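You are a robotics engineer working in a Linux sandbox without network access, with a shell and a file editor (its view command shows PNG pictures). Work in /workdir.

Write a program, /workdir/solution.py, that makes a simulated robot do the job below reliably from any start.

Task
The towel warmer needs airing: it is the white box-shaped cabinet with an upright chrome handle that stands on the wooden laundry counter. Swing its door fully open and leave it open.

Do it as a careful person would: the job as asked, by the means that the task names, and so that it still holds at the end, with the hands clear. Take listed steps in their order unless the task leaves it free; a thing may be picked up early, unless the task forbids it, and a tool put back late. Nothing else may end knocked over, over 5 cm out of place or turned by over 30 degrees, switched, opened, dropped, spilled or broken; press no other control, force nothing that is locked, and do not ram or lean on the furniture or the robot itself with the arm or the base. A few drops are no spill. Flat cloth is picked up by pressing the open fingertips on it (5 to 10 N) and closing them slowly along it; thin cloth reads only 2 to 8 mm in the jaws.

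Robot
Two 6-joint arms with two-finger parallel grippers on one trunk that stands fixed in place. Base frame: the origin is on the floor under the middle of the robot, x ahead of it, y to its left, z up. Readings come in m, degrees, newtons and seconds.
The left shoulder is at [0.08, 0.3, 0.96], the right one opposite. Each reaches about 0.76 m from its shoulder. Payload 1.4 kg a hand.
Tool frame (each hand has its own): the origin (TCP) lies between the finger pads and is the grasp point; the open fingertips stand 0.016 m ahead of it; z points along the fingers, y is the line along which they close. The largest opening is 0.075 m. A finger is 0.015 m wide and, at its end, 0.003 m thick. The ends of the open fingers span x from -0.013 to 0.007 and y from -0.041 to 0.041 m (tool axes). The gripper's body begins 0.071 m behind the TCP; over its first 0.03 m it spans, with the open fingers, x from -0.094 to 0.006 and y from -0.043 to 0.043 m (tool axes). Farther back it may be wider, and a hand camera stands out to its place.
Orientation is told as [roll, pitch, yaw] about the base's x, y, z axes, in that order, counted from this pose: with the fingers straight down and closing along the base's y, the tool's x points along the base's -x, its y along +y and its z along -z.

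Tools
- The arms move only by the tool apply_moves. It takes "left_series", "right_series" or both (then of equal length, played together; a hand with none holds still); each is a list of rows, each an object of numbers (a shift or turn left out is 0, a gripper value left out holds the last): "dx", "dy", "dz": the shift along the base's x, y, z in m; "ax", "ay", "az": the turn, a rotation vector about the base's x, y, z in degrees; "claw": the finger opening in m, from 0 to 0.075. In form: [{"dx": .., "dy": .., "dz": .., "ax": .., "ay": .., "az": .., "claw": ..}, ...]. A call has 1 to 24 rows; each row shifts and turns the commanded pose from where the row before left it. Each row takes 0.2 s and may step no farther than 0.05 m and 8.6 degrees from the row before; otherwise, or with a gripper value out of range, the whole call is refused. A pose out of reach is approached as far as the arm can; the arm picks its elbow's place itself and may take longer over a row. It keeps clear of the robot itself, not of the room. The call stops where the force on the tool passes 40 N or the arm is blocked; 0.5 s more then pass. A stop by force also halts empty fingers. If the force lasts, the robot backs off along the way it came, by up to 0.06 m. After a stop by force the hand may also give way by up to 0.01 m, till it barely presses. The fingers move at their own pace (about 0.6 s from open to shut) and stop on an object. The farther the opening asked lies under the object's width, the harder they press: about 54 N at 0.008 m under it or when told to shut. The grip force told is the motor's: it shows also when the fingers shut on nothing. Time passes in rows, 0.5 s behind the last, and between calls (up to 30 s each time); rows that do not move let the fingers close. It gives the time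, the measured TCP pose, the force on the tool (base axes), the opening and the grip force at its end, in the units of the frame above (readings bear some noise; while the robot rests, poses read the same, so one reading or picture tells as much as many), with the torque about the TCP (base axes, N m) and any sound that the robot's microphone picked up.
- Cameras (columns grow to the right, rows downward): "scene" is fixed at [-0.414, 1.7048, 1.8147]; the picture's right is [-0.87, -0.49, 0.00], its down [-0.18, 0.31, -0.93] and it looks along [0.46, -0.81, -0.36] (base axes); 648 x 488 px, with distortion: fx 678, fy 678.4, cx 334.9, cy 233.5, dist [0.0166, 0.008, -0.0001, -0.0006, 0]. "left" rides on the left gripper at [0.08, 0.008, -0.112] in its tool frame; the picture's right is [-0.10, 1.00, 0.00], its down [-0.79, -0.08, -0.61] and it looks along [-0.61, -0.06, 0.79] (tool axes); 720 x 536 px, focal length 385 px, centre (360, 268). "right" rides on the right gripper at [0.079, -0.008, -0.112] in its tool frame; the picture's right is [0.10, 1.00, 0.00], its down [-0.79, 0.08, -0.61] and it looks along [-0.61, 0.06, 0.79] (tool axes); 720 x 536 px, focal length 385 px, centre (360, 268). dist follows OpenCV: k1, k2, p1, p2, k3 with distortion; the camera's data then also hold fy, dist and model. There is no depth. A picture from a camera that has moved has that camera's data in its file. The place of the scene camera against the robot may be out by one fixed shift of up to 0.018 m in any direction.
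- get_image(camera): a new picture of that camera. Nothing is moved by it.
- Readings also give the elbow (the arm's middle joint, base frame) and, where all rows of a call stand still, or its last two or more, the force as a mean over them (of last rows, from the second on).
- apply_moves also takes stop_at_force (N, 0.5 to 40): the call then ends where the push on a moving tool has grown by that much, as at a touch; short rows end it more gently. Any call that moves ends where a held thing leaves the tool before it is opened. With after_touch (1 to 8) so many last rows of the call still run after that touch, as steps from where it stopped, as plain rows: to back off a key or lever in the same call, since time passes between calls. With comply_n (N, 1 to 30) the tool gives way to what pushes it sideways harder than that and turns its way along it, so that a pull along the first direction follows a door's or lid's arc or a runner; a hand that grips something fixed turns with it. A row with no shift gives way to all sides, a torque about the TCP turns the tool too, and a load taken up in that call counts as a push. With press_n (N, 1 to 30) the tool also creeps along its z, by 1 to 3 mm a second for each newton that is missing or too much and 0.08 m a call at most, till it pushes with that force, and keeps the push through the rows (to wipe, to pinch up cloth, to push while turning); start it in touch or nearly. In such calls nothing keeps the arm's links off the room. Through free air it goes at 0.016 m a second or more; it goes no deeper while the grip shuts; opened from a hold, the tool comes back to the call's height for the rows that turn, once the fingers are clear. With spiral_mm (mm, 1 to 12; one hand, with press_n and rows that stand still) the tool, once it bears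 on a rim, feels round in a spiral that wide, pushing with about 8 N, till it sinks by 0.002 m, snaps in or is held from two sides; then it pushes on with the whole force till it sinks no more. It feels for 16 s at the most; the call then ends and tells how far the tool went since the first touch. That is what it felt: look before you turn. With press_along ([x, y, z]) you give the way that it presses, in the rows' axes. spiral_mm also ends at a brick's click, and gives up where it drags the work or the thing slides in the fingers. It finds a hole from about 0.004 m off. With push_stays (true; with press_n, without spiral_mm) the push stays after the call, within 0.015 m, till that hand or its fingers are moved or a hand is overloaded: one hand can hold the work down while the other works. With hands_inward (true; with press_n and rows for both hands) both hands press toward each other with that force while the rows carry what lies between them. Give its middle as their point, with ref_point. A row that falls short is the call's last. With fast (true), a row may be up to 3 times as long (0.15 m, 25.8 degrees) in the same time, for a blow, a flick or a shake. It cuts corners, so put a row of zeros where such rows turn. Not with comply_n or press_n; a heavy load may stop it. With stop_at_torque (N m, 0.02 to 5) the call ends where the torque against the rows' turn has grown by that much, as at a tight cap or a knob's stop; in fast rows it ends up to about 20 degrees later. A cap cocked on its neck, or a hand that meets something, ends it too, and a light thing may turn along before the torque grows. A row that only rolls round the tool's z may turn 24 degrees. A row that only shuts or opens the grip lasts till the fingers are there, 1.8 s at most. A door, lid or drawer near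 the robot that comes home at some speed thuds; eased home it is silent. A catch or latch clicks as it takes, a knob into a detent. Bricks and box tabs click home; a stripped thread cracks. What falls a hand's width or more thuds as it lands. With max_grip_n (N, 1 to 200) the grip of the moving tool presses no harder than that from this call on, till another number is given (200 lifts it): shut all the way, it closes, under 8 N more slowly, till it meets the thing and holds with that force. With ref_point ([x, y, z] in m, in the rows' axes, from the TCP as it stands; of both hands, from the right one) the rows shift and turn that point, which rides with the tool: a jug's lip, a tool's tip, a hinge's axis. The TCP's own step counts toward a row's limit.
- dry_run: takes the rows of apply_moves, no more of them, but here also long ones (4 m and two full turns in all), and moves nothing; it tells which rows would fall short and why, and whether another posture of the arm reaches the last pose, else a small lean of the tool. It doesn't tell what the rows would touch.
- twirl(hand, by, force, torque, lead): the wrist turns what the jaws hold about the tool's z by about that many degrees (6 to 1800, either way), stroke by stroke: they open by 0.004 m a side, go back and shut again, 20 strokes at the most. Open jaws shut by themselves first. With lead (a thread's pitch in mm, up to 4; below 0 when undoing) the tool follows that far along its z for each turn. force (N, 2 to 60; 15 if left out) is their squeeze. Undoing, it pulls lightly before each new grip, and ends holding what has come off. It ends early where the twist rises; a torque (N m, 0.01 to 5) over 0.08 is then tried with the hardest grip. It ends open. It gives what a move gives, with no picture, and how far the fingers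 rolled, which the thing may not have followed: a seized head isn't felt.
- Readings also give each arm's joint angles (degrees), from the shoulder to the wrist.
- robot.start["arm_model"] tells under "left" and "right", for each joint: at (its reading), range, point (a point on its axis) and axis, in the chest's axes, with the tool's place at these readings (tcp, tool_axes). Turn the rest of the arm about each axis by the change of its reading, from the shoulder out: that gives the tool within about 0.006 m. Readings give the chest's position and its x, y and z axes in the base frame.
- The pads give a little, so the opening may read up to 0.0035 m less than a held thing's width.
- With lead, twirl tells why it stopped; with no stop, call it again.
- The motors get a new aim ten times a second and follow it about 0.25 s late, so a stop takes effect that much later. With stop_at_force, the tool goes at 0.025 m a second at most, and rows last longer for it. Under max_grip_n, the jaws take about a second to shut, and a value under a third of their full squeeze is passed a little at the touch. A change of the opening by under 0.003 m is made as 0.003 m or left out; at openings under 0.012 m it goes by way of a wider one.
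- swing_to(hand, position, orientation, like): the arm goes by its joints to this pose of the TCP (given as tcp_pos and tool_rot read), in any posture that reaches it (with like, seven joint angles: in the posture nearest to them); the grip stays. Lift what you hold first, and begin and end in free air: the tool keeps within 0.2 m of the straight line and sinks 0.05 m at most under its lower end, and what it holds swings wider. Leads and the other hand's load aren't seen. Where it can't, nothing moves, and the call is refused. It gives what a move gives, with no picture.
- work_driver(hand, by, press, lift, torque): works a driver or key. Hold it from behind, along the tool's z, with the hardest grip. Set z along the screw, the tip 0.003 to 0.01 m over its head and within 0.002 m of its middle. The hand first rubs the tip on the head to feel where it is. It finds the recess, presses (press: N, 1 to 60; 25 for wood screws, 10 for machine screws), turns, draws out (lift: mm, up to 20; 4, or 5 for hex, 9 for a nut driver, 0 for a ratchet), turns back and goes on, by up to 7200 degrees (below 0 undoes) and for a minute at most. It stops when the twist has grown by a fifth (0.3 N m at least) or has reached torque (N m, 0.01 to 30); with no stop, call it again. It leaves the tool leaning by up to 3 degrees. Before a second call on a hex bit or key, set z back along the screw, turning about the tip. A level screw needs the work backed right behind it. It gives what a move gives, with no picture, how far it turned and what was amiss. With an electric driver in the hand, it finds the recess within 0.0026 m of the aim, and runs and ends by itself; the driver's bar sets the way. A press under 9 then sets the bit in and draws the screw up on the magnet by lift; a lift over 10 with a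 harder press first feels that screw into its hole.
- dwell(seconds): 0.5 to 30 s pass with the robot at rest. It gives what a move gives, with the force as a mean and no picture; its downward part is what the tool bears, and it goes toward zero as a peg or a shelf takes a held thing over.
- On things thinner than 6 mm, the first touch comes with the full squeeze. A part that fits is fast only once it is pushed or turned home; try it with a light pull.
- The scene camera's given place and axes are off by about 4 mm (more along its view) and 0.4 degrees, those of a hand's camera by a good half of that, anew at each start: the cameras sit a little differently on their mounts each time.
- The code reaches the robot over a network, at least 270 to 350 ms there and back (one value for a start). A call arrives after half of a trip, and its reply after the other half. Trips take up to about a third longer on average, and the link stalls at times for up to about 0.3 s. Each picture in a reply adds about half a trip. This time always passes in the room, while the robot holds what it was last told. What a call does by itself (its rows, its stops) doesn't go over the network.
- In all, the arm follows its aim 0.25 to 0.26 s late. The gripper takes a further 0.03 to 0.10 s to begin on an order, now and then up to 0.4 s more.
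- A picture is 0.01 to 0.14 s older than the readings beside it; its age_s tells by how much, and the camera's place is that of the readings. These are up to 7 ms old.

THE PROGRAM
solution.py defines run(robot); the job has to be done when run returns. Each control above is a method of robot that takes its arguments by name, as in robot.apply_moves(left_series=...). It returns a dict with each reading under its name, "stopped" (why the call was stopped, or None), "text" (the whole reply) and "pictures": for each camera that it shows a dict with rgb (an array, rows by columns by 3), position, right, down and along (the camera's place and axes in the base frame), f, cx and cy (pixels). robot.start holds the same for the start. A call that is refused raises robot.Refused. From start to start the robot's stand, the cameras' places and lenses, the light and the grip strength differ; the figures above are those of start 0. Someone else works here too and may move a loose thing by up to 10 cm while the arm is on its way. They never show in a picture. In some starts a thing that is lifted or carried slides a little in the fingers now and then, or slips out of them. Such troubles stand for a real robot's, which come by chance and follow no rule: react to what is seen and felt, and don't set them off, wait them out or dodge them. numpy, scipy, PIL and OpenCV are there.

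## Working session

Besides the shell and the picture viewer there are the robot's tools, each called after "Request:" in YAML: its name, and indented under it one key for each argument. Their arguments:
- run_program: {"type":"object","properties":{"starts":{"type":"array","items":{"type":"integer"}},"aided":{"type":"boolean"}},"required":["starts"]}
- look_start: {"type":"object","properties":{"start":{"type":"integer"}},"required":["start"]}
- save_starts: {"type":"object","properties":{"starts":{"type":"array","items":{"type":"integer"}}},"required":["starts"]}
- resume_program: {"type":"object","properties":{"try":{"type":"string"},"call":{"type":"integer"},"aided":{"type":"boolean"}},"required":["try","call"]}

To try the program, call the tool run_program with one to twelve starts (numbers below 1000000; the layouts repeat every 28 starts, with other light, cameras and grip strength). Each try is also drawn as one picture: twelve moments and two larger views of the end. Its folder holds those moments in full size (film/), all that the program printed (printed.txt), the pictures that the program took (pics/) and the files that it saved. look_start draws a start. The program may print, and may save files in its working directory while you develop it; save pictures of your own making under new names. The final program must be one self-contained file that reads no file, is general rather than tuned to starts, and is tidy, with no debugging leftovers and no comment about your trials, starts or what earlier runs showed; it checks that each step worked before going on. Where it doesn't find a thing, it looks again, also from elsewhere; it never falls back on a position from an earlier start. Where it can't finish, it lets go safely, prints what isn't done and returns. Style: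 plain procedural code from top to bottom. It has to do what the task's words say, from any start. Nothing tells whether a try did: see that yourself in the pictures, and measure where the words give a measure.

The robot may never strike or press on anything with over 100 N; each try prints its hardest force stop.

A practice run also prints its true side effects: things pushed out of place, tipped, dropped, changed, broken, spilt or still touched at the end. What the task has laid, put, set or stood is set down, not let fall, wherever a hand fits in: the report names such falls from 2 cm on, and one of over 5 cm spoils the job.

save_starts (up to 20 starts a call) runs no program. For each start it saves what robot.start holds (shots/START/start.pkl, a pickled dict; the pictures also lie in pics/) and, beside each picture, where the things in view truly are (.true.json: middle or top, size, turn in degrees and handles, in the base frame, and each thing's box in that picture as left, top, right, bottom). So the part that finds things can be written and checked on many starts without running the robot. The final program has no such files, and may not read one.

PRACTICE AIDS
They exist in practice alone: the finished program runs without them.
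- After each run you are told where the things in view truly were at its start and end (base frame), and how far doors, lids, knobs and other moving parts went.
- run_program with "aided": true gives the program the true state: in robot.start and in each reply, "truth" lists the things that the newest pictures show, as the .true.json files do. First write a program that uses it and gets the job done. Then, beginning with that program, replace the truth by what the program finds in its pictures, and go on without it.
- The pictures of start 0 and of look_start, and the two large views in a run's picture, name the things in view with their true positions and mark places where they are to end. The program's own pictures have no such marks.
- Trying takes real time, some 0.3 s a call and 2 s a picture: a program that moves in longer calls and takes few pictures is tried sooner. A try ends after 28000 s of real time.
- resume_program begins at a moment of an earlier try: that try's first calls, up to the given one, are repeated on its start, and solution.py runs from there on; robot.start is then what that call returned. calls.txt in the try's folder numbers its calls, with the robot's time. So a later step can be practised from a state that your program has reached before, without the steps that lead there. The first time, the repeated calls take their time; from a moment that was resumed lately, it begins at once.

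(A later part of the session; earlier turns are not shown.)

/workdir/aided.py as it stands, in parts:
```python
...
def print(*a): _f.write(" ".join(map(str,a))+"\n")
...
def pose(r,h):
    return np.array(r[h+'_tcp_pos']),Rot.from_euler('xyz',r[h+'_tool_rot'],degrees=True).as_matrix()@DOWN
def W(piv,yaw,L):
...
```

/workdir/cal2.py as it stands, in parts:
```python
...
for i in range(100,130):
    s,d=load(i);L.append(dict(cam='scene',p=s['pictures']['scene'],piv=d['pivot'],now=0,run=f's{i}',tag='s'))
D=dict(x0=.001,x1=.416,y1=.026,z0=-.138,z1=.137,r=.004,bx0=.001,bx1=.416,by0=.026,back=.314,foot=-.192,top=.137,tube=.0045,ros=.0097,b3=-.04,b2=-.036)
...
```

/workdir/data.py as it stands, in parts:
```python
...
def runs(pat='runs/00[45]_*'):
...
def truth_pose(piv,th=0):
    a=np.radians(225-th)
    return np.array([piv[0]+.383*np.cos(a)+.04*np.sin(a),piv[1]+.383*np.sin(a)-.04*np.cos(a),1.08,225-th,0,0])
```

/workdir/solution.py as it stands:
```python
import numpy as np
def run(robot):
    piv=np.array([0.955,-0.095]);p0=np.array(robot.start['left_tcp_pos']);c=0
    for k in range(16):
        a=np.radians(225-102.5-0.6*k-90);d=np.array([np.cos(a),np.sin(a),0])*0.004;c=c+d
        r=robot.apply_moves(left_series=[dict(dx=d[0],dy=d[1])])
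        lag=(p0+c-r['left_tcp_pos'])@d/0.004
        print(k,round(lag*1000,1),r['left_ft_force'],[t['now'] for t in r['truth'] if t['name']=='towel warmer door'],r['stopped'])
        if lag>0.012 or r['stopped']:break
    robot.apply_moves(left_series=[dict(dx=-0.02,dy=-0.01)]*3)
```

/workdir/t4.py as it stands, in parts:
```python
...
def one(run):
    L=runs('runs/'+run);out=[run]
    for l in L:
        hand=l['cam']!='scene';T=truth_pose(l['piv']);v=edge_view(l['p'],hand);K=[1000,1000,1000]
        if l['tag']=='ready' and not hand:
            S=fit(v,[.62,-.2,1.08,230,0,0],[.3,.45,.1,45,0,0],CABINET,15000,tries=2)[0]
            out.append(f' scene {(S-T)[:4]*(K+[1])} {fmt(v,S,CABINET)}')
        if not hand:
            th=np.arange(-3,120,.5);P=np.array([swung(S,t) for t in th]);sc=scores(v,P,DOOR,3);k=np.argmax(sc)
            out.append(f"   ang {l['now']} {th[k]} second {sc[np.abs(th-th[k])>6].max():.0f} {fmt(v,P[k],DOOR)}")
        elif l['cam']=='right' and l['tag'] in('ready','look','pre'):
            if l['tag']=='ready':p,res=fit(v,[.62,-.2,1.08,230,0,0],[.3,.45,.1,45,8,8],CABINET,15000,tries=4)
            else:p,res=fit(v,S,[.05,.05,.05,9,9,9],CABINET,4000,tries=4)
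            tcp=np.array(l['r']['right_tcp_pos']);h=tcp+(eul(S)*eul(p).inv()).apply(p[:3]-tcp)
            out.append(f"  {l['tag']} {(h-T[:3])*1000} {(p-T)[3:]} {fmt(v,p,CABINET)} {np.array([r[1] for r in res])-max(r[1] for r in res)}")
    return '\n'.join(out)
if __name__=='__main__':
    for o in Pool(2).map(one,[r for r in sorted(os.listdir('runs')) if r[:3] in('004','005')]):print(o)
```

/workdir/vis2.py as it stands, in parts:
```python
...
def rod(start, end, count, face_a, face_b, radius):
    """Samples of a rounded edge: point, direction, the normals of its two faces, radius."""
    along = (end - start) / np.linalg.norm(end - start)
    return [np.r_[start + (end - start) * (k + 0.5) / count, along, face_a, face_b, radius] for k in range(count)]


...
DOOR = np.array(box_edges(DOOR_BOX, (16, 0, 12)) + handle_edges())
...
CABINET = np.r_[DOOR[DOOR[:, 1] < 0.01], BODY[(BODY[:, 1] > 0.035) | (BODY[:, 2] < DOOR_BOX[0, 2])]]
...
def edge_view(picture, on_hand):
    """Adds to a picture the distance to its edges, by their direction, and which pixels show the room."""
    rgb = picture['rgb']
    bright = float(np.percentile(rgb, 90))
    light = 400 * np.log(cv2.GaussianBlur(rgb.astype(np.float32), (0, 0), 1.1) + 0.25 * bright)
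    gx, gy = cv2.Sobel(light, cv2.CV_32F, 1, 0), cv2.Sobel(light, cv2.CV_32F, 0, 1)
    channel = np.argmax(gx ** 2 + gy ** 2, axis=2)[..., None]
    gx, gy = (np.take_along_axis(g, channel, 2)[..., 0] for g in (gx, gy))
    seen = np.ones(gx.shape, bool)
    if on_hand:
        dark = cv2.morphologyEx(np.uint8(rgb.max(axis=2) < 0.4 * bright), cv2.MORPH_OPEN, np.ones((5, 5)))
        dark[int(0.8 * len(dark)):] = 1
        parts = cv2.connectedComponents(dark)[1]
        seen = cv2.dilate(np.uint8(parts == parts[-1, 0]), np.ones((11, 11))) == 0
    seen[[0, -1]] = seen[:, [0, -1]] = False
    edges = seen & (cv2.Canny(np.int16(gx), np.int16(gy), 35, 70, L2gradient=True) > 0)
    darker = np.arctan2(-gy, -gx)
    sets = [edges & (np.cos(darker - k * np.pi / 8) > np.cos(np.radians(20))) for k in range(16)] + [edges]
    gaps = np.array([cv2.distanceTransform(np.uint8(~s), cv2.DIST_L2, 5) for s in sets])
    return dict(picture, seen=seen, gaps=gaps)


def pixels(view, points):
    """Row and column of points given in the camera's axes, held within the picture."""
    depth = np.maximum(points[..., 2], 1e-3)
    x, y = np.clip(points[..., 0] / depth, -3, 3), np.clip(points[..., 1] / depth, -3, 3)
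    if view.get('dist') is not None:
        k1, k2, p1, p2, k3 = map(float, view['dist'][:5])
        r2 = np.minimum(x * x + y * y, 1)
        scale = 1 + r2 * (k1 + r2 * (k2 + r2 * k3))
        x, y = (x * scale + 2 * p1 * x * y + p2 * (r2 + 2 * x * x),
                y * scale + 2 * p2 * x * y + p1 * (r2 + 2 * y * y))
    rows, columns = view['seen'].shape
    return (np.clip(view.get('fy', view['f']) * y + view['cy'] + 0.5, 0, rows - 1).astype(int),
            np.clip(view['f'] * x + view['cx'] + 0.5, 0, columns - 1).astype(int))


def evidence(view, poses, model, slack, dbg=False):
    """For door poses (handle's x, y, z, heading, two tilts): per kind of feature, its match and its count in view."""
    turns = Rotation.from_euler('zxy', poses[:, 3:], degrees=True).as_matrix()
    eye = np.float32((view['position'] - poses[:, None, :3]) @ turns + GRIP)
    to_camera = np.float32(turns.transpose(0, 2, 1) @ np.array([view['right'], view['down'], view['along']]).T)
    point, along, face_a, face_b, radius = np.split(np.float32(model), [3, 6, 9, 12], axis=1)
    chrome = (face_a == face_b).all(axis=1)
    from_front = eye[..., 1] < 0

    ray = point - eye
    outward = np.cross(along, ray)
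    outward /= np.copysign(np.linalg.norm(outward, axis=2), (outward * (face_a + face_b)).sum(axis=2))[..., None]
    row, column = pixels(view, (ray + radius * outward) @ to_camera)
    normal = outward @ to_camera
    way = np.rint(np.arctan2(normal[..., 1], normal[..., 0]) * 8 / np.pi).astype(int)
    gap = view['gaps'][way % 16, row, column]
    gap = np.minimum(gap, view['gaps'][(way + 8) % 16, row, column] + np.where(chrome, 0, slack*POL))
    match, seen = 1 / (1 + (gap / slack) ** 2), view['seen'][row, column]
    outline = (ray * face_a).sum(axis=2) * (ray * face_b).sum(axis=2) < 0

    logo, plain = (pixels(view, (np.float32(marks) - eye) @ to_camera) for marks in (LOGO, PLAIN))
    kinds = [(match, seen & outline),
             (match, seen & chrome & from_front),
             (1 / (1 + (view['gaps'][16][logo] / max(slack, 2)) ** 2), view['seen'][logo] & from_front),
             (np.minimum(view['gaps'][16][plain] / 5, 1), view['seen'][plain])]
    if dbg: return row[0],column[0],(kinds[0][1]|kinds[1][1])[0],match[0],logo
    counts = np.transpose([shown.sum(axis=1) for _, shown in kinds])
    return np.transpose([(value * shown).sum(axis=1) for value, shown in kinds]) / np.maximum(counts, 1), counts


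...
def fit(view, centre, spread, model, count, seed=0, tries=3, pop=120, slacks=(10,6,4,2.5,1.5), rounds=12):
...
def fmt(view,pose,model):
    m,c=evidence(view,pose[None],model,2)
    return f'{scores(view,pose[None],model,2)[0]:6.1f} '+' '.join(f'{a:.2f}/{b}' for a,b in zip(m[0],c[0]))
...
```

```bash
cd /workdir; export OMP_NUM_THREADS=1; cat > t5.py <<'E'
from vis2 import *;from data import *;from lib import load;import time,os,sys
from multiprocessing import Pool
np.set_printoptions(precision=1,suppress=True,linewidth=200)
cv2.setNumThreads(1)
def eul(p):return Rotation.from_euler('zxy',p[3:],degrees=True)
def one(run):
    L=runs('runs/'+run);out=[run]
    for l in L:
        hand=l['cam']!='scene';T=truth_pose(l['piv'],l['now'] or 0)
        if l['tag'] in('ready','pre'):
            p=dict(l['p']);p['rgb']=np.ascontiguousarray(p['rgb'][::-1] if not hand else p['rgb'][:,::-1]);v=edge_view(p,hand)
            if l['tag']=='ready':q=fit(v,[.62,-.2,1.08,230,0,0],[.3,.45,.1,45,8*hand,8*hand],CABINET,15000,tries=3)[0]
            else:q=fit(v,T,[.05,.05,.05,9,9,9],CABINET,4000,tries=3)[0]
            out.append(f"  NEG {l['tag']} {l['cam']} {fmt(v,q,CABINET)}")
        if l['cam']=='right' and l['tag'] in('pre','out'):
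            v=edge_view(l['p'],hand)
            for nm,m in (('door',DOOR),('cab',CABINET))[:1+(l['tag']=='pre')]:
                p,res=fit(v,T,[.05,.05,.05,9,9,9],m,4000,tries=4)
                tcp=np.array(l['r']['right_tcp_pos']);h=tcp+(eul(T)*eul(p).inv()).apply(p[:3]-tcp)
                out.append(f"  {l['tag']} {nm} {(h-T[:3])*1000} {(p-T)[3:]} {fmt(v,p,m)} {np.array([r[1] for r in res])-max(r[1] for r in res)}")
    return '\n'.join(out)
if __name__=='__main__':
    for o in Pool(2).map(one,[r for r in sorted(os.listdir('runs')) if r[:3] in('005',)]):print(o)
E
python t5.py
```

```text
005_start14
  NEG ready scene   13.2 0.43/42 0.00/0 0.00/0 0.96/44
  NEG ready right   12.6 0.32/54 0.59/44 0.43/8 0.88/41
  NEG pre right    6.0 0.07/32 0.49/30 0.77/8 0.94/25
  pre door [  9.6 -10.4  -6.6] [ 0.2 -6.9 -3.5]   40.4 0.72/25 0.62/44 0.93/8 1.00/33 [-0.6 -0.5 -0.3  0. ]
  pre cab [-3.7 -3.6  1.2] [-0.4 -2.5  0.1]   48.8 0.97/32 0.63/44 0.83/8 1.00/29 [-0.1 -0.2  0.  -0.3]
  out door [-7.5  0.4 -0.3] [-0.2 -1.7  0.1]   41.9 0.92/25 0.62/32 0.98/8 0.98/35 [-0.2 -0.3  0.  -0.1]
005_start17
  NEG ready scene    7.9 0.26/75 0.43/44 0.88/8 0.88/44
  NEG ready right   28.2 0.52/69 0.58/40 0.39/8 0.94/37
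  NEG pre right    7.2 0.10/32 0.48/28 0.86/8 0.93/22
  pre door [-0.1 -2.5  2. ] [-0.3  2.8 -2.5]   46.7 0.83/27 0.70/44 0.90/8 1.00/32 [ 0.   0.  -0.5 -0.2]
  pre cab [-0.2 -2.2  2.2] [-0.4  3.  -2.5]   52.6 0.90/34 0.70/44 0.91/8 1.00/32 [-0.1 -0.3  0.  -0.2]
  out door [-3.4  2.   2.3] [-0.4  4.  -2.1]   45.2 0.98/28 0.69/34 0.88/8 0.96/35 [-0.4  0.  -0.1 -0.2]
005_start3
  NEG ready scene   20.0 0.40/92 0.37/44 0.66/8 0.96/44
  NEG ready right   23.6 0.43/70 0.55/44 0.63/8 0.91/37
  NEG pre right   -1.8 0.07/33 0.34/28 0.73/8 0.89/23
  pre door [-9.1 -0.8 16.7] [-1.8 -1.4 -1.5]   44.8 0.87/26 0.66/44 0.81/8 1.00/34 [ 0.  -1.  -1.4 -1.4]
  pre cab [-9.3 -0.4 16.7] [-1.9 -1.3 -1.5]   50.7 0.96/31 0.66/44 0.83/8 1.00/34 [ 0.  -1.  -0.8 -0.1]
  out door [-14.1   1.9  16.3] [-1.9  0.4 -0.8]   42.4 0.96/28 0.64/32 0.88/8 0.96/35 [-0.6 -0.5  0.  -0.3]
005_start30
  NEG ready scene    8.9 0.31/90 0.52/44 0.55/8 0.87/44
  NEG ready right   30.4 0.50/69 0.57/44 0.36/8 1.00/35
  NEG pre right    7.7 0.05/29 0.60/28 0.89/8 0.87/23
  pre door [ 26.6  -9.1 -19.7] [ 0.1 -6.4 -3.5]   37.6 0.63/26 0.65/42 0.88/8 1.00/30 [-0.2  0.  -0.3 -0.4]
  pre cab [ 7.5 -1.9 -9.6] [-0.5 -1.2  1.3]   50.4 0.99/31 0.71/41 0.88/8 1.00/25 [-0.6 -0.4 -1.9  0. ]
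  out door [ 5.6 -0.8 -5.4] [-0.1 -0.8  1.7]   45.5 0.98/28 0.67/33 0.84/8 0.99/35 [ 0.  -0.7 -0.9 -0.4]
005_start32
  NEG ready scene    4.5 0.19/56 0.54/44 0.51/8 0.89/33
  NEG ready right   20.7 0.41/73 0.50/44 0.59/8 0.93/39
  NEG pre right   13.7 0.14/11 0.63/26 0.84/8 0.88/15
  pre door [24.  -5.4 -2.9] [ 0.1  1.1 -0.5]   40.4 0.76/27 0.57/43 0.98/8 1.00/32 [-0.  -0.2 -0.   0. ]
  pre cab [ 8.8  2.3 -9.5] [-1.4  3.4  0.1]   49.9 0.95/32 0.66/38 0.98/8 1.00/30 [-1.4 -0.9  0.  -1.5]
  out door [ 6.2  3.5 -3.7] [-1.3  3.6  0. ]   44.0 0.95/30 0.63/38 0.83/8 0.96/35 [-0.3 -0.6  0.  -0.9]
005_start36
  NEG ready scene    1.9 0.34/50 0.39/44 0.00/0 0.86/25
  NEG ready right   24.6 0.26/37 0.69/44 0.78/8 0.94/37
  NEG pre right   11.7 0.05/8 0.44/44 0.67/8 0.95/23
  pre door [ 26.4  -5.  -20. ] [ 0.3 -8.9  1.7]   38.1 0.79/23 0.66/38 0.90/8 1.00/25 [-0.3 -0.2  0.  -0.3]
  pre cab [ 11.9   0.6 -13.9] [-0.5 -5.5  5. ]   44.6 0.99/28 0.63/37 0.91/8 1.00/24 [-0.3 -0.1  0.  -0.6]
  out door [  8.7   2.7 -10.1] [-0.3 -6.3  4.3]   42.8 0.94/24 0.67/37 0.88/8 0.99/28 [-0.1 -0.1 -0.1  0. ]
005_start6
  NEG ready scene   13.3 0.27/90 0.52/44 0.90/8 0.90/44
  NEG ready right   22.0 0.45/72 0.59/30 0.60/8 0.90/37
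  NEG pre right    4.9 0.14/20 0.37/29 0.82/8 0.90/12
  pre door [-5.7  0.1  6.9] [-0.4  1.2 -2.9]   45.4 0.91/23 0.66/44 0.91/8 1.00/33 [ 0.  -0.1 -0.3 -0.1]
  pre cab [-5.3  0.2  6.7] [-0.3  1.2 -2.9]   52.6 0.97/30 0.69/44 0.92/8 1.00/33 [-0.2 -0.4 -0.7  0. ]
  out door [-7.7  3.3  7.5] [-0.1  3.  -2.4]   45.6 0.96/29 0.68/32 0.92/8 0.96/36 [ -0.2  -2.9 -10.    0. ]
005_start9
  NEG ready scene    4.1 0.21/76 0.52/44 0.40/8 0.93/44
  NEG ready right   10.4 0.28/51 0.38/44 0.73/8 0.94/38
  NEG pre right   12.6 0.28/12 0.60/30 0.64/8 0.88/17
  pre door [-6.2 -0.3  1.4] [-1.   4.5 -3. ]   44.3 0.87/25 0.66/44 0.83/8 1.00/33 [-0.   0.  -0.5 -7.2]
  pre cab [-6.5 -0.1  1.4] [-1.1  4.5 -3. ]   50.6 0.98/30 0.68/44 0.81/8 1.00/33 [ 0.  -0.5 -0.8 -0.3]
  out door [-10.    1.9   1.4] [-0.8  5.9 -2.5]   45.1 0.92/30 0.68/35 0.92/8 0.95/35 [ 0.  -0.2 -0.3 -0.3]
```

```bash
cd /workdir; cat > main.py <<'E'
"""Swings the towel warmer's door fully open.

The warmer is found by fitting its edges to pictures. The right hand pulls the door ajar by the handle and pushes it
on from behind, and the left hand pushes it to its stop. After each step the door's angle is measured in a picture.

A door's pose is [x, y, z of the handle's middle, heading from the hinge to the free edge, two tilts], in m and degrees.
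"""
import cv2
import numpy as np
from scipy.spatial.transform import Rotation

# The warmer, in the axes of its door: x from the hinge to the free edge, y inward, z up from the handle's middle.
DOOR_BOX = np.array([[0.0015, 0.0, -0.1375], [0.415, 0.029, 0.138]])
BODY_BOX = np.array([[0.0, 0.02, -0.188], [0.4175, 0.31, 0.14]])
ROUNDING = 0.008
GRIP = np.array([0.383, -0.040, 0.0])
BOW = [(0.0, 0.05), (-0.022, 0.05), (-0.037, 0.035), (-0.0405, 0.012)]
BAR_RADIUS, ROSETTE_RADIUS = 0.0042, 0.0097
LOGO = np.array([[x, 0, 0.1] for x in np.linspace(0.113, 0.176, 8)])
PLAIN = np.array([[x, 0, z] for x in np.linspace(0.04, 0.33, 8) for z in np.linspace(-0.105, 0.065, 5)]
                 + [[x, 0, 0.105] for x in (0.05, 0.25, 0.31, 0.37)])

# The poses searched for the warmer: all that have the handle in the right hand's reach, facing the robot.
SEARCH_MIDDLE = np.array([0.62, -0.2, 1.08, 230, 0, 0])
SEARCH_SPREAD = np.array([0.3, 0.45, 0.1, 45, 0, 0])
HAND_TILT = 9

# Door angles: how far each step leads the door, and what has to be seen after it.
PULL_TO, AJAR = 31, 23
PUSH_TO, HALF_OPEN = 78, 68
FEEL_FROM, FEEL_TO, FULLY_OPEN = 101, 118, 105
STALL_LAG = 0.006
ATTEMPTS = 4

# Hand poses as TCP, heading of the fingers and their dip below level.
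REST = {'right': ([0.34, -0.28, 1.06], 0, 25), 'left': ([0.34, 0.28, 1.06], 0, 25)}
LOOKOUTS = [('scene', REST['right']), ('right', REST['right']), ('scene', REST['right']),
            ('right', ([0.33, -0.2, 1.12], -15, 20)), ('right', ([0.33, -0.3, 1.12], 20, 20))]
FINGERS_DOWN = np.diag([-1.0, 1.0, -1.0])


# The warmer's shape

def rod(start, end, count, face_a, face_b, radius):
    """Samples of a rounded edge: point, direction, the normals of its two faces, radius."""
    along = (end - start) / np.linalg.norm(end - start)
    return [np.r_[start + (end - start) * (k + 0.5) / count, along, face_a, face_b, radius] for k in range(count)]


def box_edges(box, counts):
    inner = box + [[ROUNDING], [-ROUNDING]]
    samples = []
    for axis, count in enumerate(counts):
        a, b = (axis + 1) % 3, (axis + 2) % 3
        for i, j in np.ndindex(2, 2):
            ends = inner.copy()
            ends[:, a], ends[:, b] = inner[i, a], inner[j, b]
            samples += rod(*ends, count, (2 * i - 1) * np.eye(3)[a], (2 * j - 1) * np.eye(3)[b], ROUNDING)
    return samples


def handle_edges():
    bow = np.array([[GRIP[0], y, z] for y, z in BOW + [(y, -z) for y, z in BOW[::-1]]])
    samples = []
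    for side in ([1, 0, 0], [-1, 0, 0]):
        for start, end in zip(bow, bow[1:]):
            samples += rod(start, end, 2, side, side, BAR_RADIUS)
    for foot in bow[[0, -1]]:
        for angle in np.radians(range(0, 360, 45)):
            out = np.array([np.cos(angle), 0, np.sin(angle)])
            samples.append(np.r_[foot + ROSETTE_RADIUS * out, np.cross(out, [0, 1, 0]), out, out, 0])
    return samples


DOOR = np.array(box_edges(DOOR_BOX, (16, 0, 12)) + handle_edges())
BODY = np.array(box_edges(BODY_BOX, (12, 12, 12)))
SHUT_CABINET = np.r_[DOOR[DOOR[:, 1] < 0.01], BODY[(BODY[:, 1] > 0.035) | (BODY[:, 2] < DOOR_BOX[0, 2])]]


def attitude(pose):
    return Rotation.from_euler('zxy', pose[..., 3:], degrees=True)


def swung(pose, angle):
    """The door's pose after it has opened by this angle."""
    opened = pose - [0, 0, 0, angle, 0, 0]
    opened[:3] += attitude(opened).apply(GRIP) - attitude(pose).apply(GRIP)
    return opened


def place(shut, angle, point):
    """Where a point in the door's axes lies when the door stands at this angle."""
    door = swung(shut, angle)
    return door[:3] + attitude(door).apply(point - GRIP)


# Fitting the shape to a picture

def edge_view(picture, on_hand):
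    """Adds to a picture the distance to its edges, by their direction, and which pixels show the room."""
    rgb = picture['rgb']
    bright = max(float(np.percentile(rgb, 90)), 1)
    light = 400 * np.log(cv2.GaussianBlur(rgb.astype(np.float32), (0, 0), 1.1) + 0.25 * bright)
    gx, gy = cv2.Sobel(light, cv2.CV_32F, 1, 0), cv2.Sobel(light, cv2.CV_32F, 0, 1)
    channel = np.argmax(gx ** 2 + gy ** 2, axis=2)[..., None]
    gx, gy = (np.take_along_axis(g, channel, 2)[..., 0] for g in (gx, gy))
    seen = np.ones(gx.shape, bool)
    if on_hand:
        dark = cv2.morphologyEx(np.uint8(rgb.max(axis=2) < 0.4 * bright), cv2.MORPH_OPEN, np.ones((5, 5)))
        dark[int(0.8 * len(dark)):] = 1
        parts = cv2.connectedComponents(dark)[1]
        gripper = parts == parts[-1, 0]
        seen = cv2.dilate(np.uint8(gripper), np.ones((11, 11))) == 0
    seen[[0, -1]] = seen[:, [0, -1]] = False
    edges = seen & (cv2.Canny(np.int16(gx), np.int16(gy), 35, 70, L2gradient=True) > 0)
    darker = np.arctan2(-gy, -gx)
    sets = [edges & (np.cos(darker - k * np.pi / 8) > np.cos(np.radians(20))) for k in range(16)] + [edges]
    gaps = np.array([cv2.distanceTransform(np.uint8(~s), cv2.DIST_L2, 5) for s in sets])
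    return dict(picture, seen=seen, gaps=np.minimum(gaps, 1000))


def pixels(view, points):
    """Row and column of points given in the camera's axes, held within the picture."""
    depth = np.maximum(points[..., 2], 1e-3)
    x, y = np.clip(points[..., 0] / depth, -3, 3), np.clip(points[..., 1] / depth, -3, 3)
    if view.get('dist') is not None:
        k1, k2, p1, p2, k3 = map(float, view['dist'][:5])
        r2 = np.minimum(x * x + y * y, 1)
        scale = 1 + r2 * (k1 + r2 * (k2 + r2 * k3))
        x, y = (x * scale + 2 * p1 * x * y + p2 * (r2 + 2 * x * x),
                y * scale + 2 * p2 * x * y + p1 * (r2 + 2 * y * y))
    rows, columns = view['seen'].shape
    return (np.clip(view.get('fy', view['f']) * y + view['cy'] + 0.5, 0, rows - 1).astype(int),
            np.clip(view['f'] * x + view['cx'] + 0.5, 0, columns - 1).astype(int))


def evidence(view, poses, model, slack):
    """For each pose, the match (0 to 1) and the number in view of outline, handle, logo and plain samples."""
    turns = attitude(poses).as_matrix()
    eye = np.float32((view['position'] - poses[:, None, :3]) @ turns + GRIP)
    to_camera = np.float32(turns.transpose(0, 2, 1) @ np.array([view['right'], view['down'], view['along']]).T)
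    point, along, face_a, face_b, radius = np.split(np.float32(model), [3, 6, 9, 12], axis=1)
    chrome = (face_a == face_b).all(axis=1)
    from_front = eye[..., 1] < 0

    ray = point - eye
    outward = np.cross(along, ray)
    outward /= np.copysign(np.linalg.norm(outward, axis=2), (outward * (face_a + face_b)).sum(axis=2))[..., None]
    row, column = pixels(view, (ray + radius * outward) @ to_camera)
    normal = outward @ to_camera
    way = np.rint(np.arctan2(normal[..., 1], normal[..., 0]) * 8 / np.pi).astype(int)
    # The white cabinet is mostly lighter than what lies behind it; chrome may be lighter or darker.
    gap = np.minimum(view['gaps'][way % 16, row, column],
                     view['gaps'][(way + 8) % 16, row, column] + np.where(chrome, 0, slack))
    match, seen = 1 / (1 + (gap / slack) ** 2), view['seen'][row, column]
    outline = (ray * face_a).sum(axis=2) * (ray * face_b).sum(axis=2) < 0

    logo, plain = (pixels(view, (np.float32(marks) - eye) @ to_camera) for marks in (LOGO, PLAIN))
    kinds = [(match, seen & outline),
             (match, seen & chrome & from_front),
             (1 / (1 + (view['gaps'][16][logo] / max(slack, 2)) ** 2), view['seen'][logo] & from_front),
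             (np.minimum(view['gaps'][16][plain] / 5, 1), view['seen'][plain])]
    counts = np.transpose([shown.sum(axis=1) for _, shown in kinds])
    return np.transpose([(value * shown).sum(axis=1) for value, shown in kinds]) / np.maximum(counts, 1), counts


def scores(view, poses, model, slack):
    """How much better than by chance each pose matches the picture, with edges allowed some pixels of slack."""
    parts = [evidence(view, poses[k:k + 500], model, slack) for k in range(0, len(poses), 500)]
    return np.concatenate([((match - [0.35, 0.35, 0.35, 0.85]) * counts) @ [1, 1, 2, 2] for match, counts in parts])


def evolve(view, model, low, high, count, rng):
    """One search by differential evolution from random poses, with ever less slack: the best score and its pose."""
    size = 120
    poses = rng.uniform(low, high, (count, 6))
    poses = poses[np.argsort(-scores(view, poses, model, 10))[:size]]
    for slack in (10, 6, 4, 2.5, 1.5):
        score = scores(view, poses, model, slack)
        for _ in range(12):
            leaders = poses[np.argsort(-score)[rng.integers(0, size // 4, size)]]
            drift = leaders - poses + rng.permutation(poses) - rng.permutation(poses)
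            children = np.clip(poses + rng.uniform(0.2, 0.9, (size, 1)) * drift, low, high)
            child_score = scores(view, children, model, slack)
            better = child_score > score
            poses[better], score[better] = children[better], child_score[better]
    return score.max(), poses[np.argmax(score)]


def fit(view, model, middle, spread, count):
    """The door's pose within these bounds, or None if the picture doesn't clearly show its outline and handle."""
    rng = np.random.default_rng(0)
    found = [evolve(view, model, middle - spread, middle + spread, count, rng) for _ in range(5)]
    pose = max(found, key=lambda result: result[0])[1]
    match, counts = evidence(view, pose[None], model, 2)
    return pose if (match[0, :2] > [0.65, 0.5]).all() and (counts[0, :2] >= 20).all() else None


def levelled(pose, heading, tcp):
    """A pose seen from a hand, rid of that hand's unread turn: the door is upright and has this heading."""
    upright = np.r_[pose[:3], heading, 0, 0]
    upright[:3] = tcp + (attitude(upright) * attitude(pose).inv()).apply(pose[:3] - tcp)
    return upright


# Moving and looking

def tool_axes(heading, dip):
    return Rotation.from_euler('yz', [dip - 90, heading], degrees=True).as_matrix() @ FINGERS_DOWN


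def tool_pose(reading, hand):
    turn = Rotation.from_euler('xyz', reading[hand + '_tool_rot'], degrees=True)
    return np.array(reading[hand + '_tcp_pos']), turn.as_matrix() @ FINGERS_DOWN


def follow(rig, hand, poses, step, claw=None):
    """Leads a hand through poses (TCP, tool axes) in rows of at most this step. False if it was stopped."""
    rows = []
    last_point, last_axes = rig['aim'][hand]
    for point, axes in poses:
        shift, turn = point - last_point, Rotation.from_matrix(axes @ last_axes.T).as_rotvec(degrees=True)
        count = int(np.ceil(max(np.linalg.norm(shift) / step, np.linalg.norm(turn) / 8, 1)))
        rows += [dict(zip(('dx', 'dy', 'dz', 'ax', 'ay', 'az'), (np.r_[shift, turn] / count).tolist()))] * count
        last_point, last_axes = point, axes
    if claw is not None:
        rows[0] = dict(rows[0], claw=claw)
    for first in range(0, len(rows), 24):
        rig['reading'] = rig['robot'].apply_moves(**{hand + '_series': rows[first:first + 24]})
        if rig['reading']['stopped']:
            rig['aim'][hand] = tool_pose(rig['reading'], hand)
            return False
    rig['aim'][hand] = poses[-1]
    return True


def move(rig, hand, path, step=0.04, claw=None):
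    """Leads a hand along a path of (TCP, heading, dip). False if it was stopped."""
    return follow(rig, hand, [(np.array(point), tool_axes(heading, dip)) for point, heading, dip in path], step, claw)


def set_claw(rig, hand, opening):
    rig['reading'] = rig['robot'].apply_moves(**{hand + '_series': [{'claw': opening}]})


def holds_handle(rig):
    return 0.006 < rig['reading']['right_width'] < 0.02


def withdraw(rig, hand):
    """Backs a hand straight away from the door and takes it to its resting place."""
    for _ in range(ATTEMPTS):
        point, axes = rig['aim'][hand]
        if follow(rig, hand, [(point - 0.07 * axes[:, 2], axes)], 0.02) and move(rig, hand, [REST[hand]], claw=0.075):
            return
    raise RuntimeError(f'the {hand} hand cannot get back to its resting place')


def look(rig, camera, stand):
    """A view from a camera with the right hand at this stand."""
    if not move(rig, 'right', [stand], 0.03, claw=0.075):
        raise RuntimeError('the right hand met something on its way to look')
    return edge_view(rig['robot'].get_image(camera=camera)['pictures'][camera], camera != 'scene')


# The steps

def raise_hands(rig):
    """Lifts both hands over what lies on the counter and draws them in, out of the cameras' way."""
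    for hand in REST:
        x, y, z = rig['aim'][hand][0]
        if not move(rig, hand, [([x, y, max(z + 0.02, 1.0)], 0, 72), REST[hand]]):
            raise RuntimeError(f'the {hand} hand met something on its way up')


def find_warmer(rig):
    """The shut door's pose, and up to two sightings (camera, stand, pose as seen) to measure its angle against."""
    shut, sightings = None, []
    for camera, stand in LOOKOUTS:
        tilt = 0 if camera == 'scene' else HAND_TILT
        middle, spread = (SEARCH_MIDDLE, SEARCH_SPREAD) if shut is None else (shut, [0.08, 0.08, 0.08, HAND_TILT, 0, 0])
        pose = fit(look(rig, camera, stand), SHUT_CABINET, middle, np.add(spread, [0, 0, 0, 0, tilt, tilt]), 15000)
        if pose is None:
            continue
        sightings.append((camera, stand, pose))
        if shut is None or camera == 'scene':
            shut = levelled(pose, pose[3], tool_pose(rig['reading'], 'right')[0])
        if len(sightings) == 2:
            break
    if shut is None:
        raise RuntimeError('the towel warmer was not found')
    return shut, sightings


def door_angle(rig, sightings):
    """How far the door stands open, by the first view that shows it clearly."""
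    angles = np.arange(-3, 120, 0.5)
    for camera, stand, shut in sightings * 2:
        view = look(rig, camera, stand)
        poses = np.array([swung(shut, angle) for angle in angles])
        score = scores(view, poses, DOOR, 3)
        best = np.argmax(score)
        rival = score[np.abs(angles - angles[best]) > 6].max()
        outline = evidence(view, poses[[best]], DOOR, 3)[0][0, 0]
        if score[best] > rival + 3 and outline > 0.5:
            return max(angles[best], 0)
    raise RuntimeError('no picture shows how far the door stands open')


def sight_handle(rig, shut, angle, heading):
    """Nears the handle, looking at each halt. The shut door's pose as the right arm has to aim for it, or None."""
    door, sure = swung(shut, angle), False
    for distance, dip in ((0.14, 15), (0.06, 0), (0.1, 0), (0.075, 8)):
        view = look(rig, 'right', (door[:3] - distance * tool_axes(heading, 0)[:, 2], heading, dip))
        pose = fit(view, SHUT_CABINET if angle < 3 else DOOR, door, np.repeat([0.05, HAND_TILT], 3), 4000)
        if pose is not None:
            door, sure = levelled(pose, door[3], tool_pose(rig['reading'], 'right')[0]), True
            if distance <= 0.1:
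                break
    return swung(door, -angle) if sure else None


def pull_ajar(rig, shut, angle):
    """Pulls the door off its catch by the handle. The hand keeps its heading, and the bar turns in the jaws."""
    heading = shut[3] + 110
    shut = sight_handle(rig, shut, angle, heading)
    if shut is not None:
        handle = place(shut, angle, GRIP)
        approach = [(handle - distance * tool_axes(heading, 0)[:, 2], heading, 0) for distance in (0.055, 0)]
        arc = np.r_[angle + 1, angle + 2, np.arange(angle + 3, PULL_TO, 2), PULL_TO]
        pull = [(place(shut, a, GRIP), heading, 0) for a in arc]
        if move(rig, 'right', approach, 0.015, claw=0.06):
            set_claw(rig, 'right', 0)
            if holds_handle(rig) and move(rig, 'right', pull[:3]) and holds_handle(rig):
                move(rig, 'right', pull[3:])
            set_claw(rig, 'right', 0.036)
    withdraw(rig, 'right')


def push_half_open(rig, shut, angle):
    """Reaches behind the door's free edge with the right hand's shut fingers and pushes it toward the left arm."""
    heading = shut[3] + 175
    beside = [(place(shut, angle, [0.485, 0.08, 0.02]), heading - 15, 0)]
    behind = [(place(shut, angle, [0.36, 0.08, 0.02]), heading, 0)]
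    push = [(place(shut, a, [0.36, 0.045, 0.02]), heading, 0) for a in np.linspace(angle, PUSH_TO, 18)]
    if move(rig, 'right', beside, claw=0) and move(rig, 'right', behind, 0.025):
        move(rig, 'right', push)
    withdraw(rig, 'right')


def push_to_stop(rig, shut, angle):
    """Pushes the door on with the left hand, at last in small steps. True if the door was felt to go no farther."""
    heading, spot = shut[3] + 140, [0.365, 0.04, -0.03]
    behind = [(place(shut, angle, [0.46, 0.14, 0]), heading - 5, 10),
              (place(shut, angle, [0.365, 0.09, -0.03]), heading, 0)]
    feel_from = max(FEEL_FROM, angle - 4)
    push = [(place(shut, a, spot), heading, 0) for a in np.linspace(angle - 4, feel_from, 12)]
    at_stop, lags = False, []
    if move(rig, 'left', behind, claw=0) and move(rig, 'left', push, 0.02):
        # Joint friction hides light touches in the force reading, so the stop is told by the hand falling behind.
        for a in np.arange(feel_from + 0.6, FEEL_TO, 0.6):
            point, outward = place(shut, a, spot), attitude(swung(shut, a)).apply([0, -1, 0])
            went_on = move(rig, 'left', [(point, heading, 0)])
            lags.append((point - tool_pose(rig['reading'], 'left')[0]) @ outward)
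            at_stop = not went_on or lags[-1] - min(lags) > STALL_LAG
            if at_stop:
                break
    withdraw(rig, 'left')
    return at_stop


def open_door(rig):
    """Does the steps in turn, each again while the pictures show that it fell short. Returns the door's last angle."""
    raise_hands(rig)
    shut, sightings = find_warmer(rig)
    angle = 0
    for step, needed in ((pull_ajar, AJAR), (push_half_open, HALF_OPEN)):
        for _ in range(ATTEMPTS):
            if angle < needed:
                step(rig, shut, angle)
                angle = door_angle(rig, sightings)
        if angle < needed:
            raise RuntimeError(f'it got no farther than {angle:.0f} degrees')
    for _ in range(ATTEMPTS):
        at_stop = push_to_stop(rig, shut, angle)
        angle = door_angle(rig, sightings)
        if at_stop and angle >= FULLY_OPEN:
            return angle
    raise RuntimeError(f'it stands at {angle:.0f} degrees and its end stop was not reached')


def let_go(rig):
    """Opens the right hand if it holds the handle, and backs off each hand that is not at its resting place."""
    try:
        if holds_handle(rig):
            set_claw(rig, 'right', 0.036)
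        for hand, (point, _, _) in REST.items():
            if np.linalg.norm(rig['aim'][hand][0] - point) > 0.15:
                withdraw(rig, hand)
    except (RuntimeError, rig['robot'].Refused) as trouble:
        print(f'Not done: the hands may not be clear, as {trouble}.')


def run(robot):
    rig = {'robot': robot, 'reading': robot.start, 'aim': {hand: tool_pose(robot.start, hand) for hand in REST}}
    try:
        angle = open_door(rig)
    except (RuntimeError, robot.Refused) as trouble:
        let_go(rig)
        print(f"Not done: the towel warmer's door is not known to be fully open, as {trouble}.")
    else:
        print(f"The towel warmer's door stands at its stop, about {angle:.0f} degrees open, and the hands are clear.")
E
cat > hook.py <<'E'


# ---- development tracing
import pickle
np.set_printoptions(precision=3,suppress=True,linewidth=200)
_f=open("trace.txt","w",buffering=1)
def tr(*a): _f.write(" ".join(map(str,a))+"\n")
_follow,_fit,_look,_angle,_claw,_lev=follow,fit,look,door_angle,set_claw,levelled
LOG=[]
def follow(rig,hand,poses,step,claw=None):
    ok=_follow(rig,hand,poses,step,claw);r=rig['reading'];p,R=tool_pose(r,hand)
    tr('mv',hand,r['t'],poses[-1][0],'err',((p-poses[-1][0])*1000).round(),'F',r[hand+'_ft_force'],'w',r[hand+'_width'],'q',r[hand+'_joint angles'],r['stopped'] or '')
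    return ok
def set_claw(rig,hand,o):
    _claw(rig,hand,o);tr('claw',o,rig['reading'][hand+'_width'])
def look(rig,camera,stand):
    v=_look(rig,camera,stand)
    LOG.append(dict(cam=camera,p={k:x for k,x in v.items() if k not in('rgb','seen','gaps')},tcp=rig['reading']['right_tcp_pos']));pickle.dump(LOG,open('log2.pkl','wb'))
    return v
def desc(view,pose,model,s=2):
    m,c=evidence(view,pose[None],model,s)
    return f'{scores(view,pose[None],model,s)[0]:6.1f} '+' '.join(f'{a:.2f}/{b}' for a,b in zip(m[0],c[0]))
def fit(view,model,middle,spread,count):
    p=_fit(view,model,middle,spread,count)
    tr('FIT',p,'' if p is None else desc(view,p,model));return p
def levelled(*a):
    p=_lev(*a);tr('LEV',p);return p
def door_angle(rig,sightings):
    angles = np.arange(-3, 120, 0.5)
    if BOTH:
      for camera, stand, shut in sightings:
        view = look(rig, camera, stand)
        poses = np.array([swung(shut, angle) for angle in angles])
        score = scores(view, poses, DOOR, 3);best = np.argmax(score)
        tr('ANG',camera,angles[best],'margin',round(score[best]-score[np.abs(angles - angles[best]) > 6].max(),1),desc(view,poses[best],DOOR,3))
    a=_angle(rig,sightings);tr('ANGLE',a);return a
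BOTH=True
E
cat main.py hook.py > solution.py; python -c "import main"; rm -f trace.txt; awk 'length>120' main.py
```

```text
(no output)
```

Request:
run_program:
  starts: [200,201,202]

```text
start 200: the program ran to its end; ended at 94 s after 62 calls; force stops 0; side effects: none; picture: runs/010_start200/film.png
truly, at the start (base frame, m): towel warmer door middle [0.747, -0.253, 1.079], turned to 0.0 degrees (shut 0.0, open 110.0); towel warmer switch middle [0.642, -0.359, 0.914], turned to -7.0 degrees (shut -7.0, open 7.0); bath salt crystal middle [0.683, -0.111, 0.884], turned 82.0 degrees; bath salt crystal middle [0.706, -0.139, 0.883], turned 84.0 degrees; bath salt crystal middle [0.712, -0.075, 0.883], turned 68.0 degrees; pegs drawer middle [0.717, -0.272, 0.744], slid to 0.0 (shut 0.0, open 0.37); bath salt crystal middle [0.74, -0.102, 0.883], turned 96.0 degrees; bath salt crystal middle [0.741, -0.051, 0.884], turned 55.0 degrees; blue flannel middle [0.326, -0.621, 0.948], its own corners [[0.323, -0.843, 0.948], [0.538, -0.631, 0.95], [0.33, -0.41, 0.949], [0.115, -0.622, 0.949]], 100% lying open; bath salt crystal middle [0.769, -0.077, 0.883], turned 74.0 degrees; table ironing board middle [0.296, -0.652, 0.912], turned -135.0 degrees; capsules drawer middle [0.363, -0.625, 0.744], slid to 0.0 (shut 0.0, open 0.37)
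truly, at the end (base frame, m): towel warmer door middle [0.783, 0.088, 1.079], turned to 110.0 degrees (shut 0.0, open 110.0); towel warmer switch middle [0.642, -0.359, 0.914], turned to -7.0 degrees (shut -7.0, open 7.0); blue flannel middle [0.326, -0.621, 0.948], its own corners [[0.323, -0.843, 0.948], [0.538, -0.631, 0.95], [0.33, -0.41, 0.949], [0.115, -0.622, 0.949]], 100% lying open; table ironing board middle [0.296, -0.652, 0.912], turned -135.0 degrees; bath salt crystal middle [0.683, -0.111, 0.884], turned 82.0 degrees; bath salt crystal middle [0.706, -0.139, 0.883], turned 84.0 degrees
truly, parts that move: towel warmer door turns from 0 (shut) to 110 (open) degrees: 0 at the start, 0 to 110 on the way, 110 at the end; towel warmer switch turns from -7 (shut) to 7 (open) degrees: -7 at the start, -7 to -7 on the way, -7 at the end; pegs drawer slides from 0 (shut) to 370 (open) mm: 0 at the start, 0 to 0 on the way, 0 at the end; capsules drawer slides from 0 (shut) to 370 (open) mm: 0 at the start, 0 to 0 on the way, 0 at the end; tumble dryer start button slides from 0 (shut) to 2 (open) mm: -0 at the start, -0 to -0 on the way, -0 at the end; tumble dryer power button slides from 0 (shut) to 2 (open) mm: -0 at the start, -0 to -0 on the way, -0 at the end; tumble dryer program dial turns from 0 (shut) to 315 (open) degrees: -0 at the start, -0 to -0 on the way, -0 at the end
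The towel warmer's door stands at its stop, about 111 degrees open, and the hands are clear.

start 201: the program ran to its end; ended at 95 s after 59 calls; force stops 0; side effects: none; picture: runs/010_start201/film.png
truly, at the start (base frame, m): towel warmer door middle [0.747, -0.183, 1.079], turned to 0.0 degrees (shut 0.0, open 110.0); blue flannel middle [0.326, -0.55, 0.948], its own corners [[0.323, -0.772, 0.948], [0.538, -0.56, 0.95], [0.329, -0.341, 0.949], [0.115, -0.551, 0.949]], 100% lying open; table ironing board middle [0.296, -0.581, 0.912], turned -135.0 degrees; capsules drawer middle [0.363, -0.554, 0.744], slid to 0.0 (shut 0.0, open 0.37); iron heat dial middle [0.47, -0.774, 0.959], turned to 0.0 degrees (shut 0.0, open 270.0); iron middle [0.481, -0.764, 0.956], turned -135.0 degrees
truly, at the end (base frame, m): towel warmer door middle [0.783, 0.159, 1.079], turned to 110.0 degrees (shut 0.0, open 110.0); blue flannel middle [0.326, -0.55, 0.948], its own corners [[0.323, -0.772, 0.948], [0.538, -0.56, 0.95], [0.329, -0.341, 0.949], [0.115, -0.551, 0.949]], 100% lying open; table ironing board middle [0.296, -0.581, 0.912], turned -135.0 degrees; towel warmer switch middle [0.642, -0.288, 0.914], turned to -7.0 degrees (shut -7.0, open 7.0); capsules drawer middle [0.363, -0.554, 0.744], slid to 0.0 (shut 0.0, open 0.37); bath salt crystal middle [0.683, -0.04, 0.884], turned 82.0 degrees
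truly, parts that move: towel warmer door turns from 0 (shut) to 110 (open) degrees: 0 at the start, 0 to 110 on the way, 110 at the end; capsules drawer slides from 0 (shut) to 370 (open) mm: 0 at the start, 0 to 0 on the way, 0 at the end; iron heat dial turns from 0 (shut) to 270 (open) degrees: 0 at the start, 0 to 0 on the way, 0 at the end; towel warmer switch turns from -7 (shut) to 7 (open) degrees: -7 at the start, -7 to -7 on the way, -7 at the end; pegs drawer slides from 0 (shut) to 370 (open) mm: 0 at the start, 0 to 0 on the way, 0 at the end; tumble dryer start button slides from 0 (shut) to 2 (open) mm: -0 at the start, -0 to -0 on the way, -0 at the end; tumble dryer power button slides from 0 (shut) to 2 (open) mm: -0 at the start, -0 to -0 on the way, -0 at the end; tumble dryer program dial turns from 0 (shut) to 315 (open) degrees: -0 at the start, -0 to -0 on the way, -0 at the end
The towel warmer's door stands at its stop, about 110 degrees open, and the hands are clear.

start 202: the program ran to its end; ended at 100 s after 65 calls; force stops 0; side effects: none; picture: runs/010_start202/film.png
truly, at the start (base frame, m): towel warmer door middle [0.818, -0.253, 1.079], turned to 0.0 degrees (shut 0.0, open 110.0); blue flannel middle [0.396, -0.621, 0.948], its own corners [[0.394, -0.843, 0.948], [0.609, -0.631, 0.95], [0.401, -0.41, 0.949], [0.185, -0.622, 0.949]], 100% lying open; table ironing board middle [0.366, -0.652, 0.912], turned -135.0 degrees; capsules drawer middle [0.434, -0.625, 0.744], slid to 0.0 (shut 0.0, open 0.37); towel warmer switch middle [0.712, -0.359, 0.914], turned to -7.0 degrees (shut -7.0, open 7.0)
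truly, at the end (base frame, m): towel warmer door middle [0.854, 0.088, 1.079], turned to 110.0 degrees (shut 0.0, open 110.0); blue flannel middle [0.396, -0.621, 0.948], its own corners [[0.394, -0.843, 0.948], [0.609, -0.631, 0.95], [0.401, -0.41, 0.949], [0.185, -0.622, 0.949]], 100% lying open; table ironing board middle [0.366, -0.652, 0.912], turned -135.0 degrees; towel warmer switch middle [0.712, -0.359, 0.914], turned to -7.0 degrees (shut -7.0, open 7.0)
truly, parts that move: towel warmer door turns from 0 (shut) to 110 (open) degrees: 0 at the start, 0 to 110 on the way, 110 at the end; capsules drawer slides from 0 (shut) to 370 (open) mm: 0 at the start, 0 to 0 on the way, 0 at the end; towel warmer switch turns from -7 (shut) to 7 (open) degrees: -7 at the start, -7 to -7 on the way, -7 at the end; pegs drawer slides from 0 (shut) to 370 (open) mm: 0 at the start, 0 to 0 on the way, 0 at the end; tumble dryer start button slides from 0 (shut) to 2 (open) mm: -0 at the start, -0 to -0 on the way, -0 at the end; tumble dryer power button slides from 0 (shut) to 2 (open) mm: -0 at the start, -0 to -0 on the way, -0 at the end; tumble dryer program dial turns from 0 (shut) to 315 (open) degrees: -0 at the start, -0 to -0 on the way, -0 at the end
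The towel warmer's door stands at its stop, about 110 degrees open, and the hands are clear.
```

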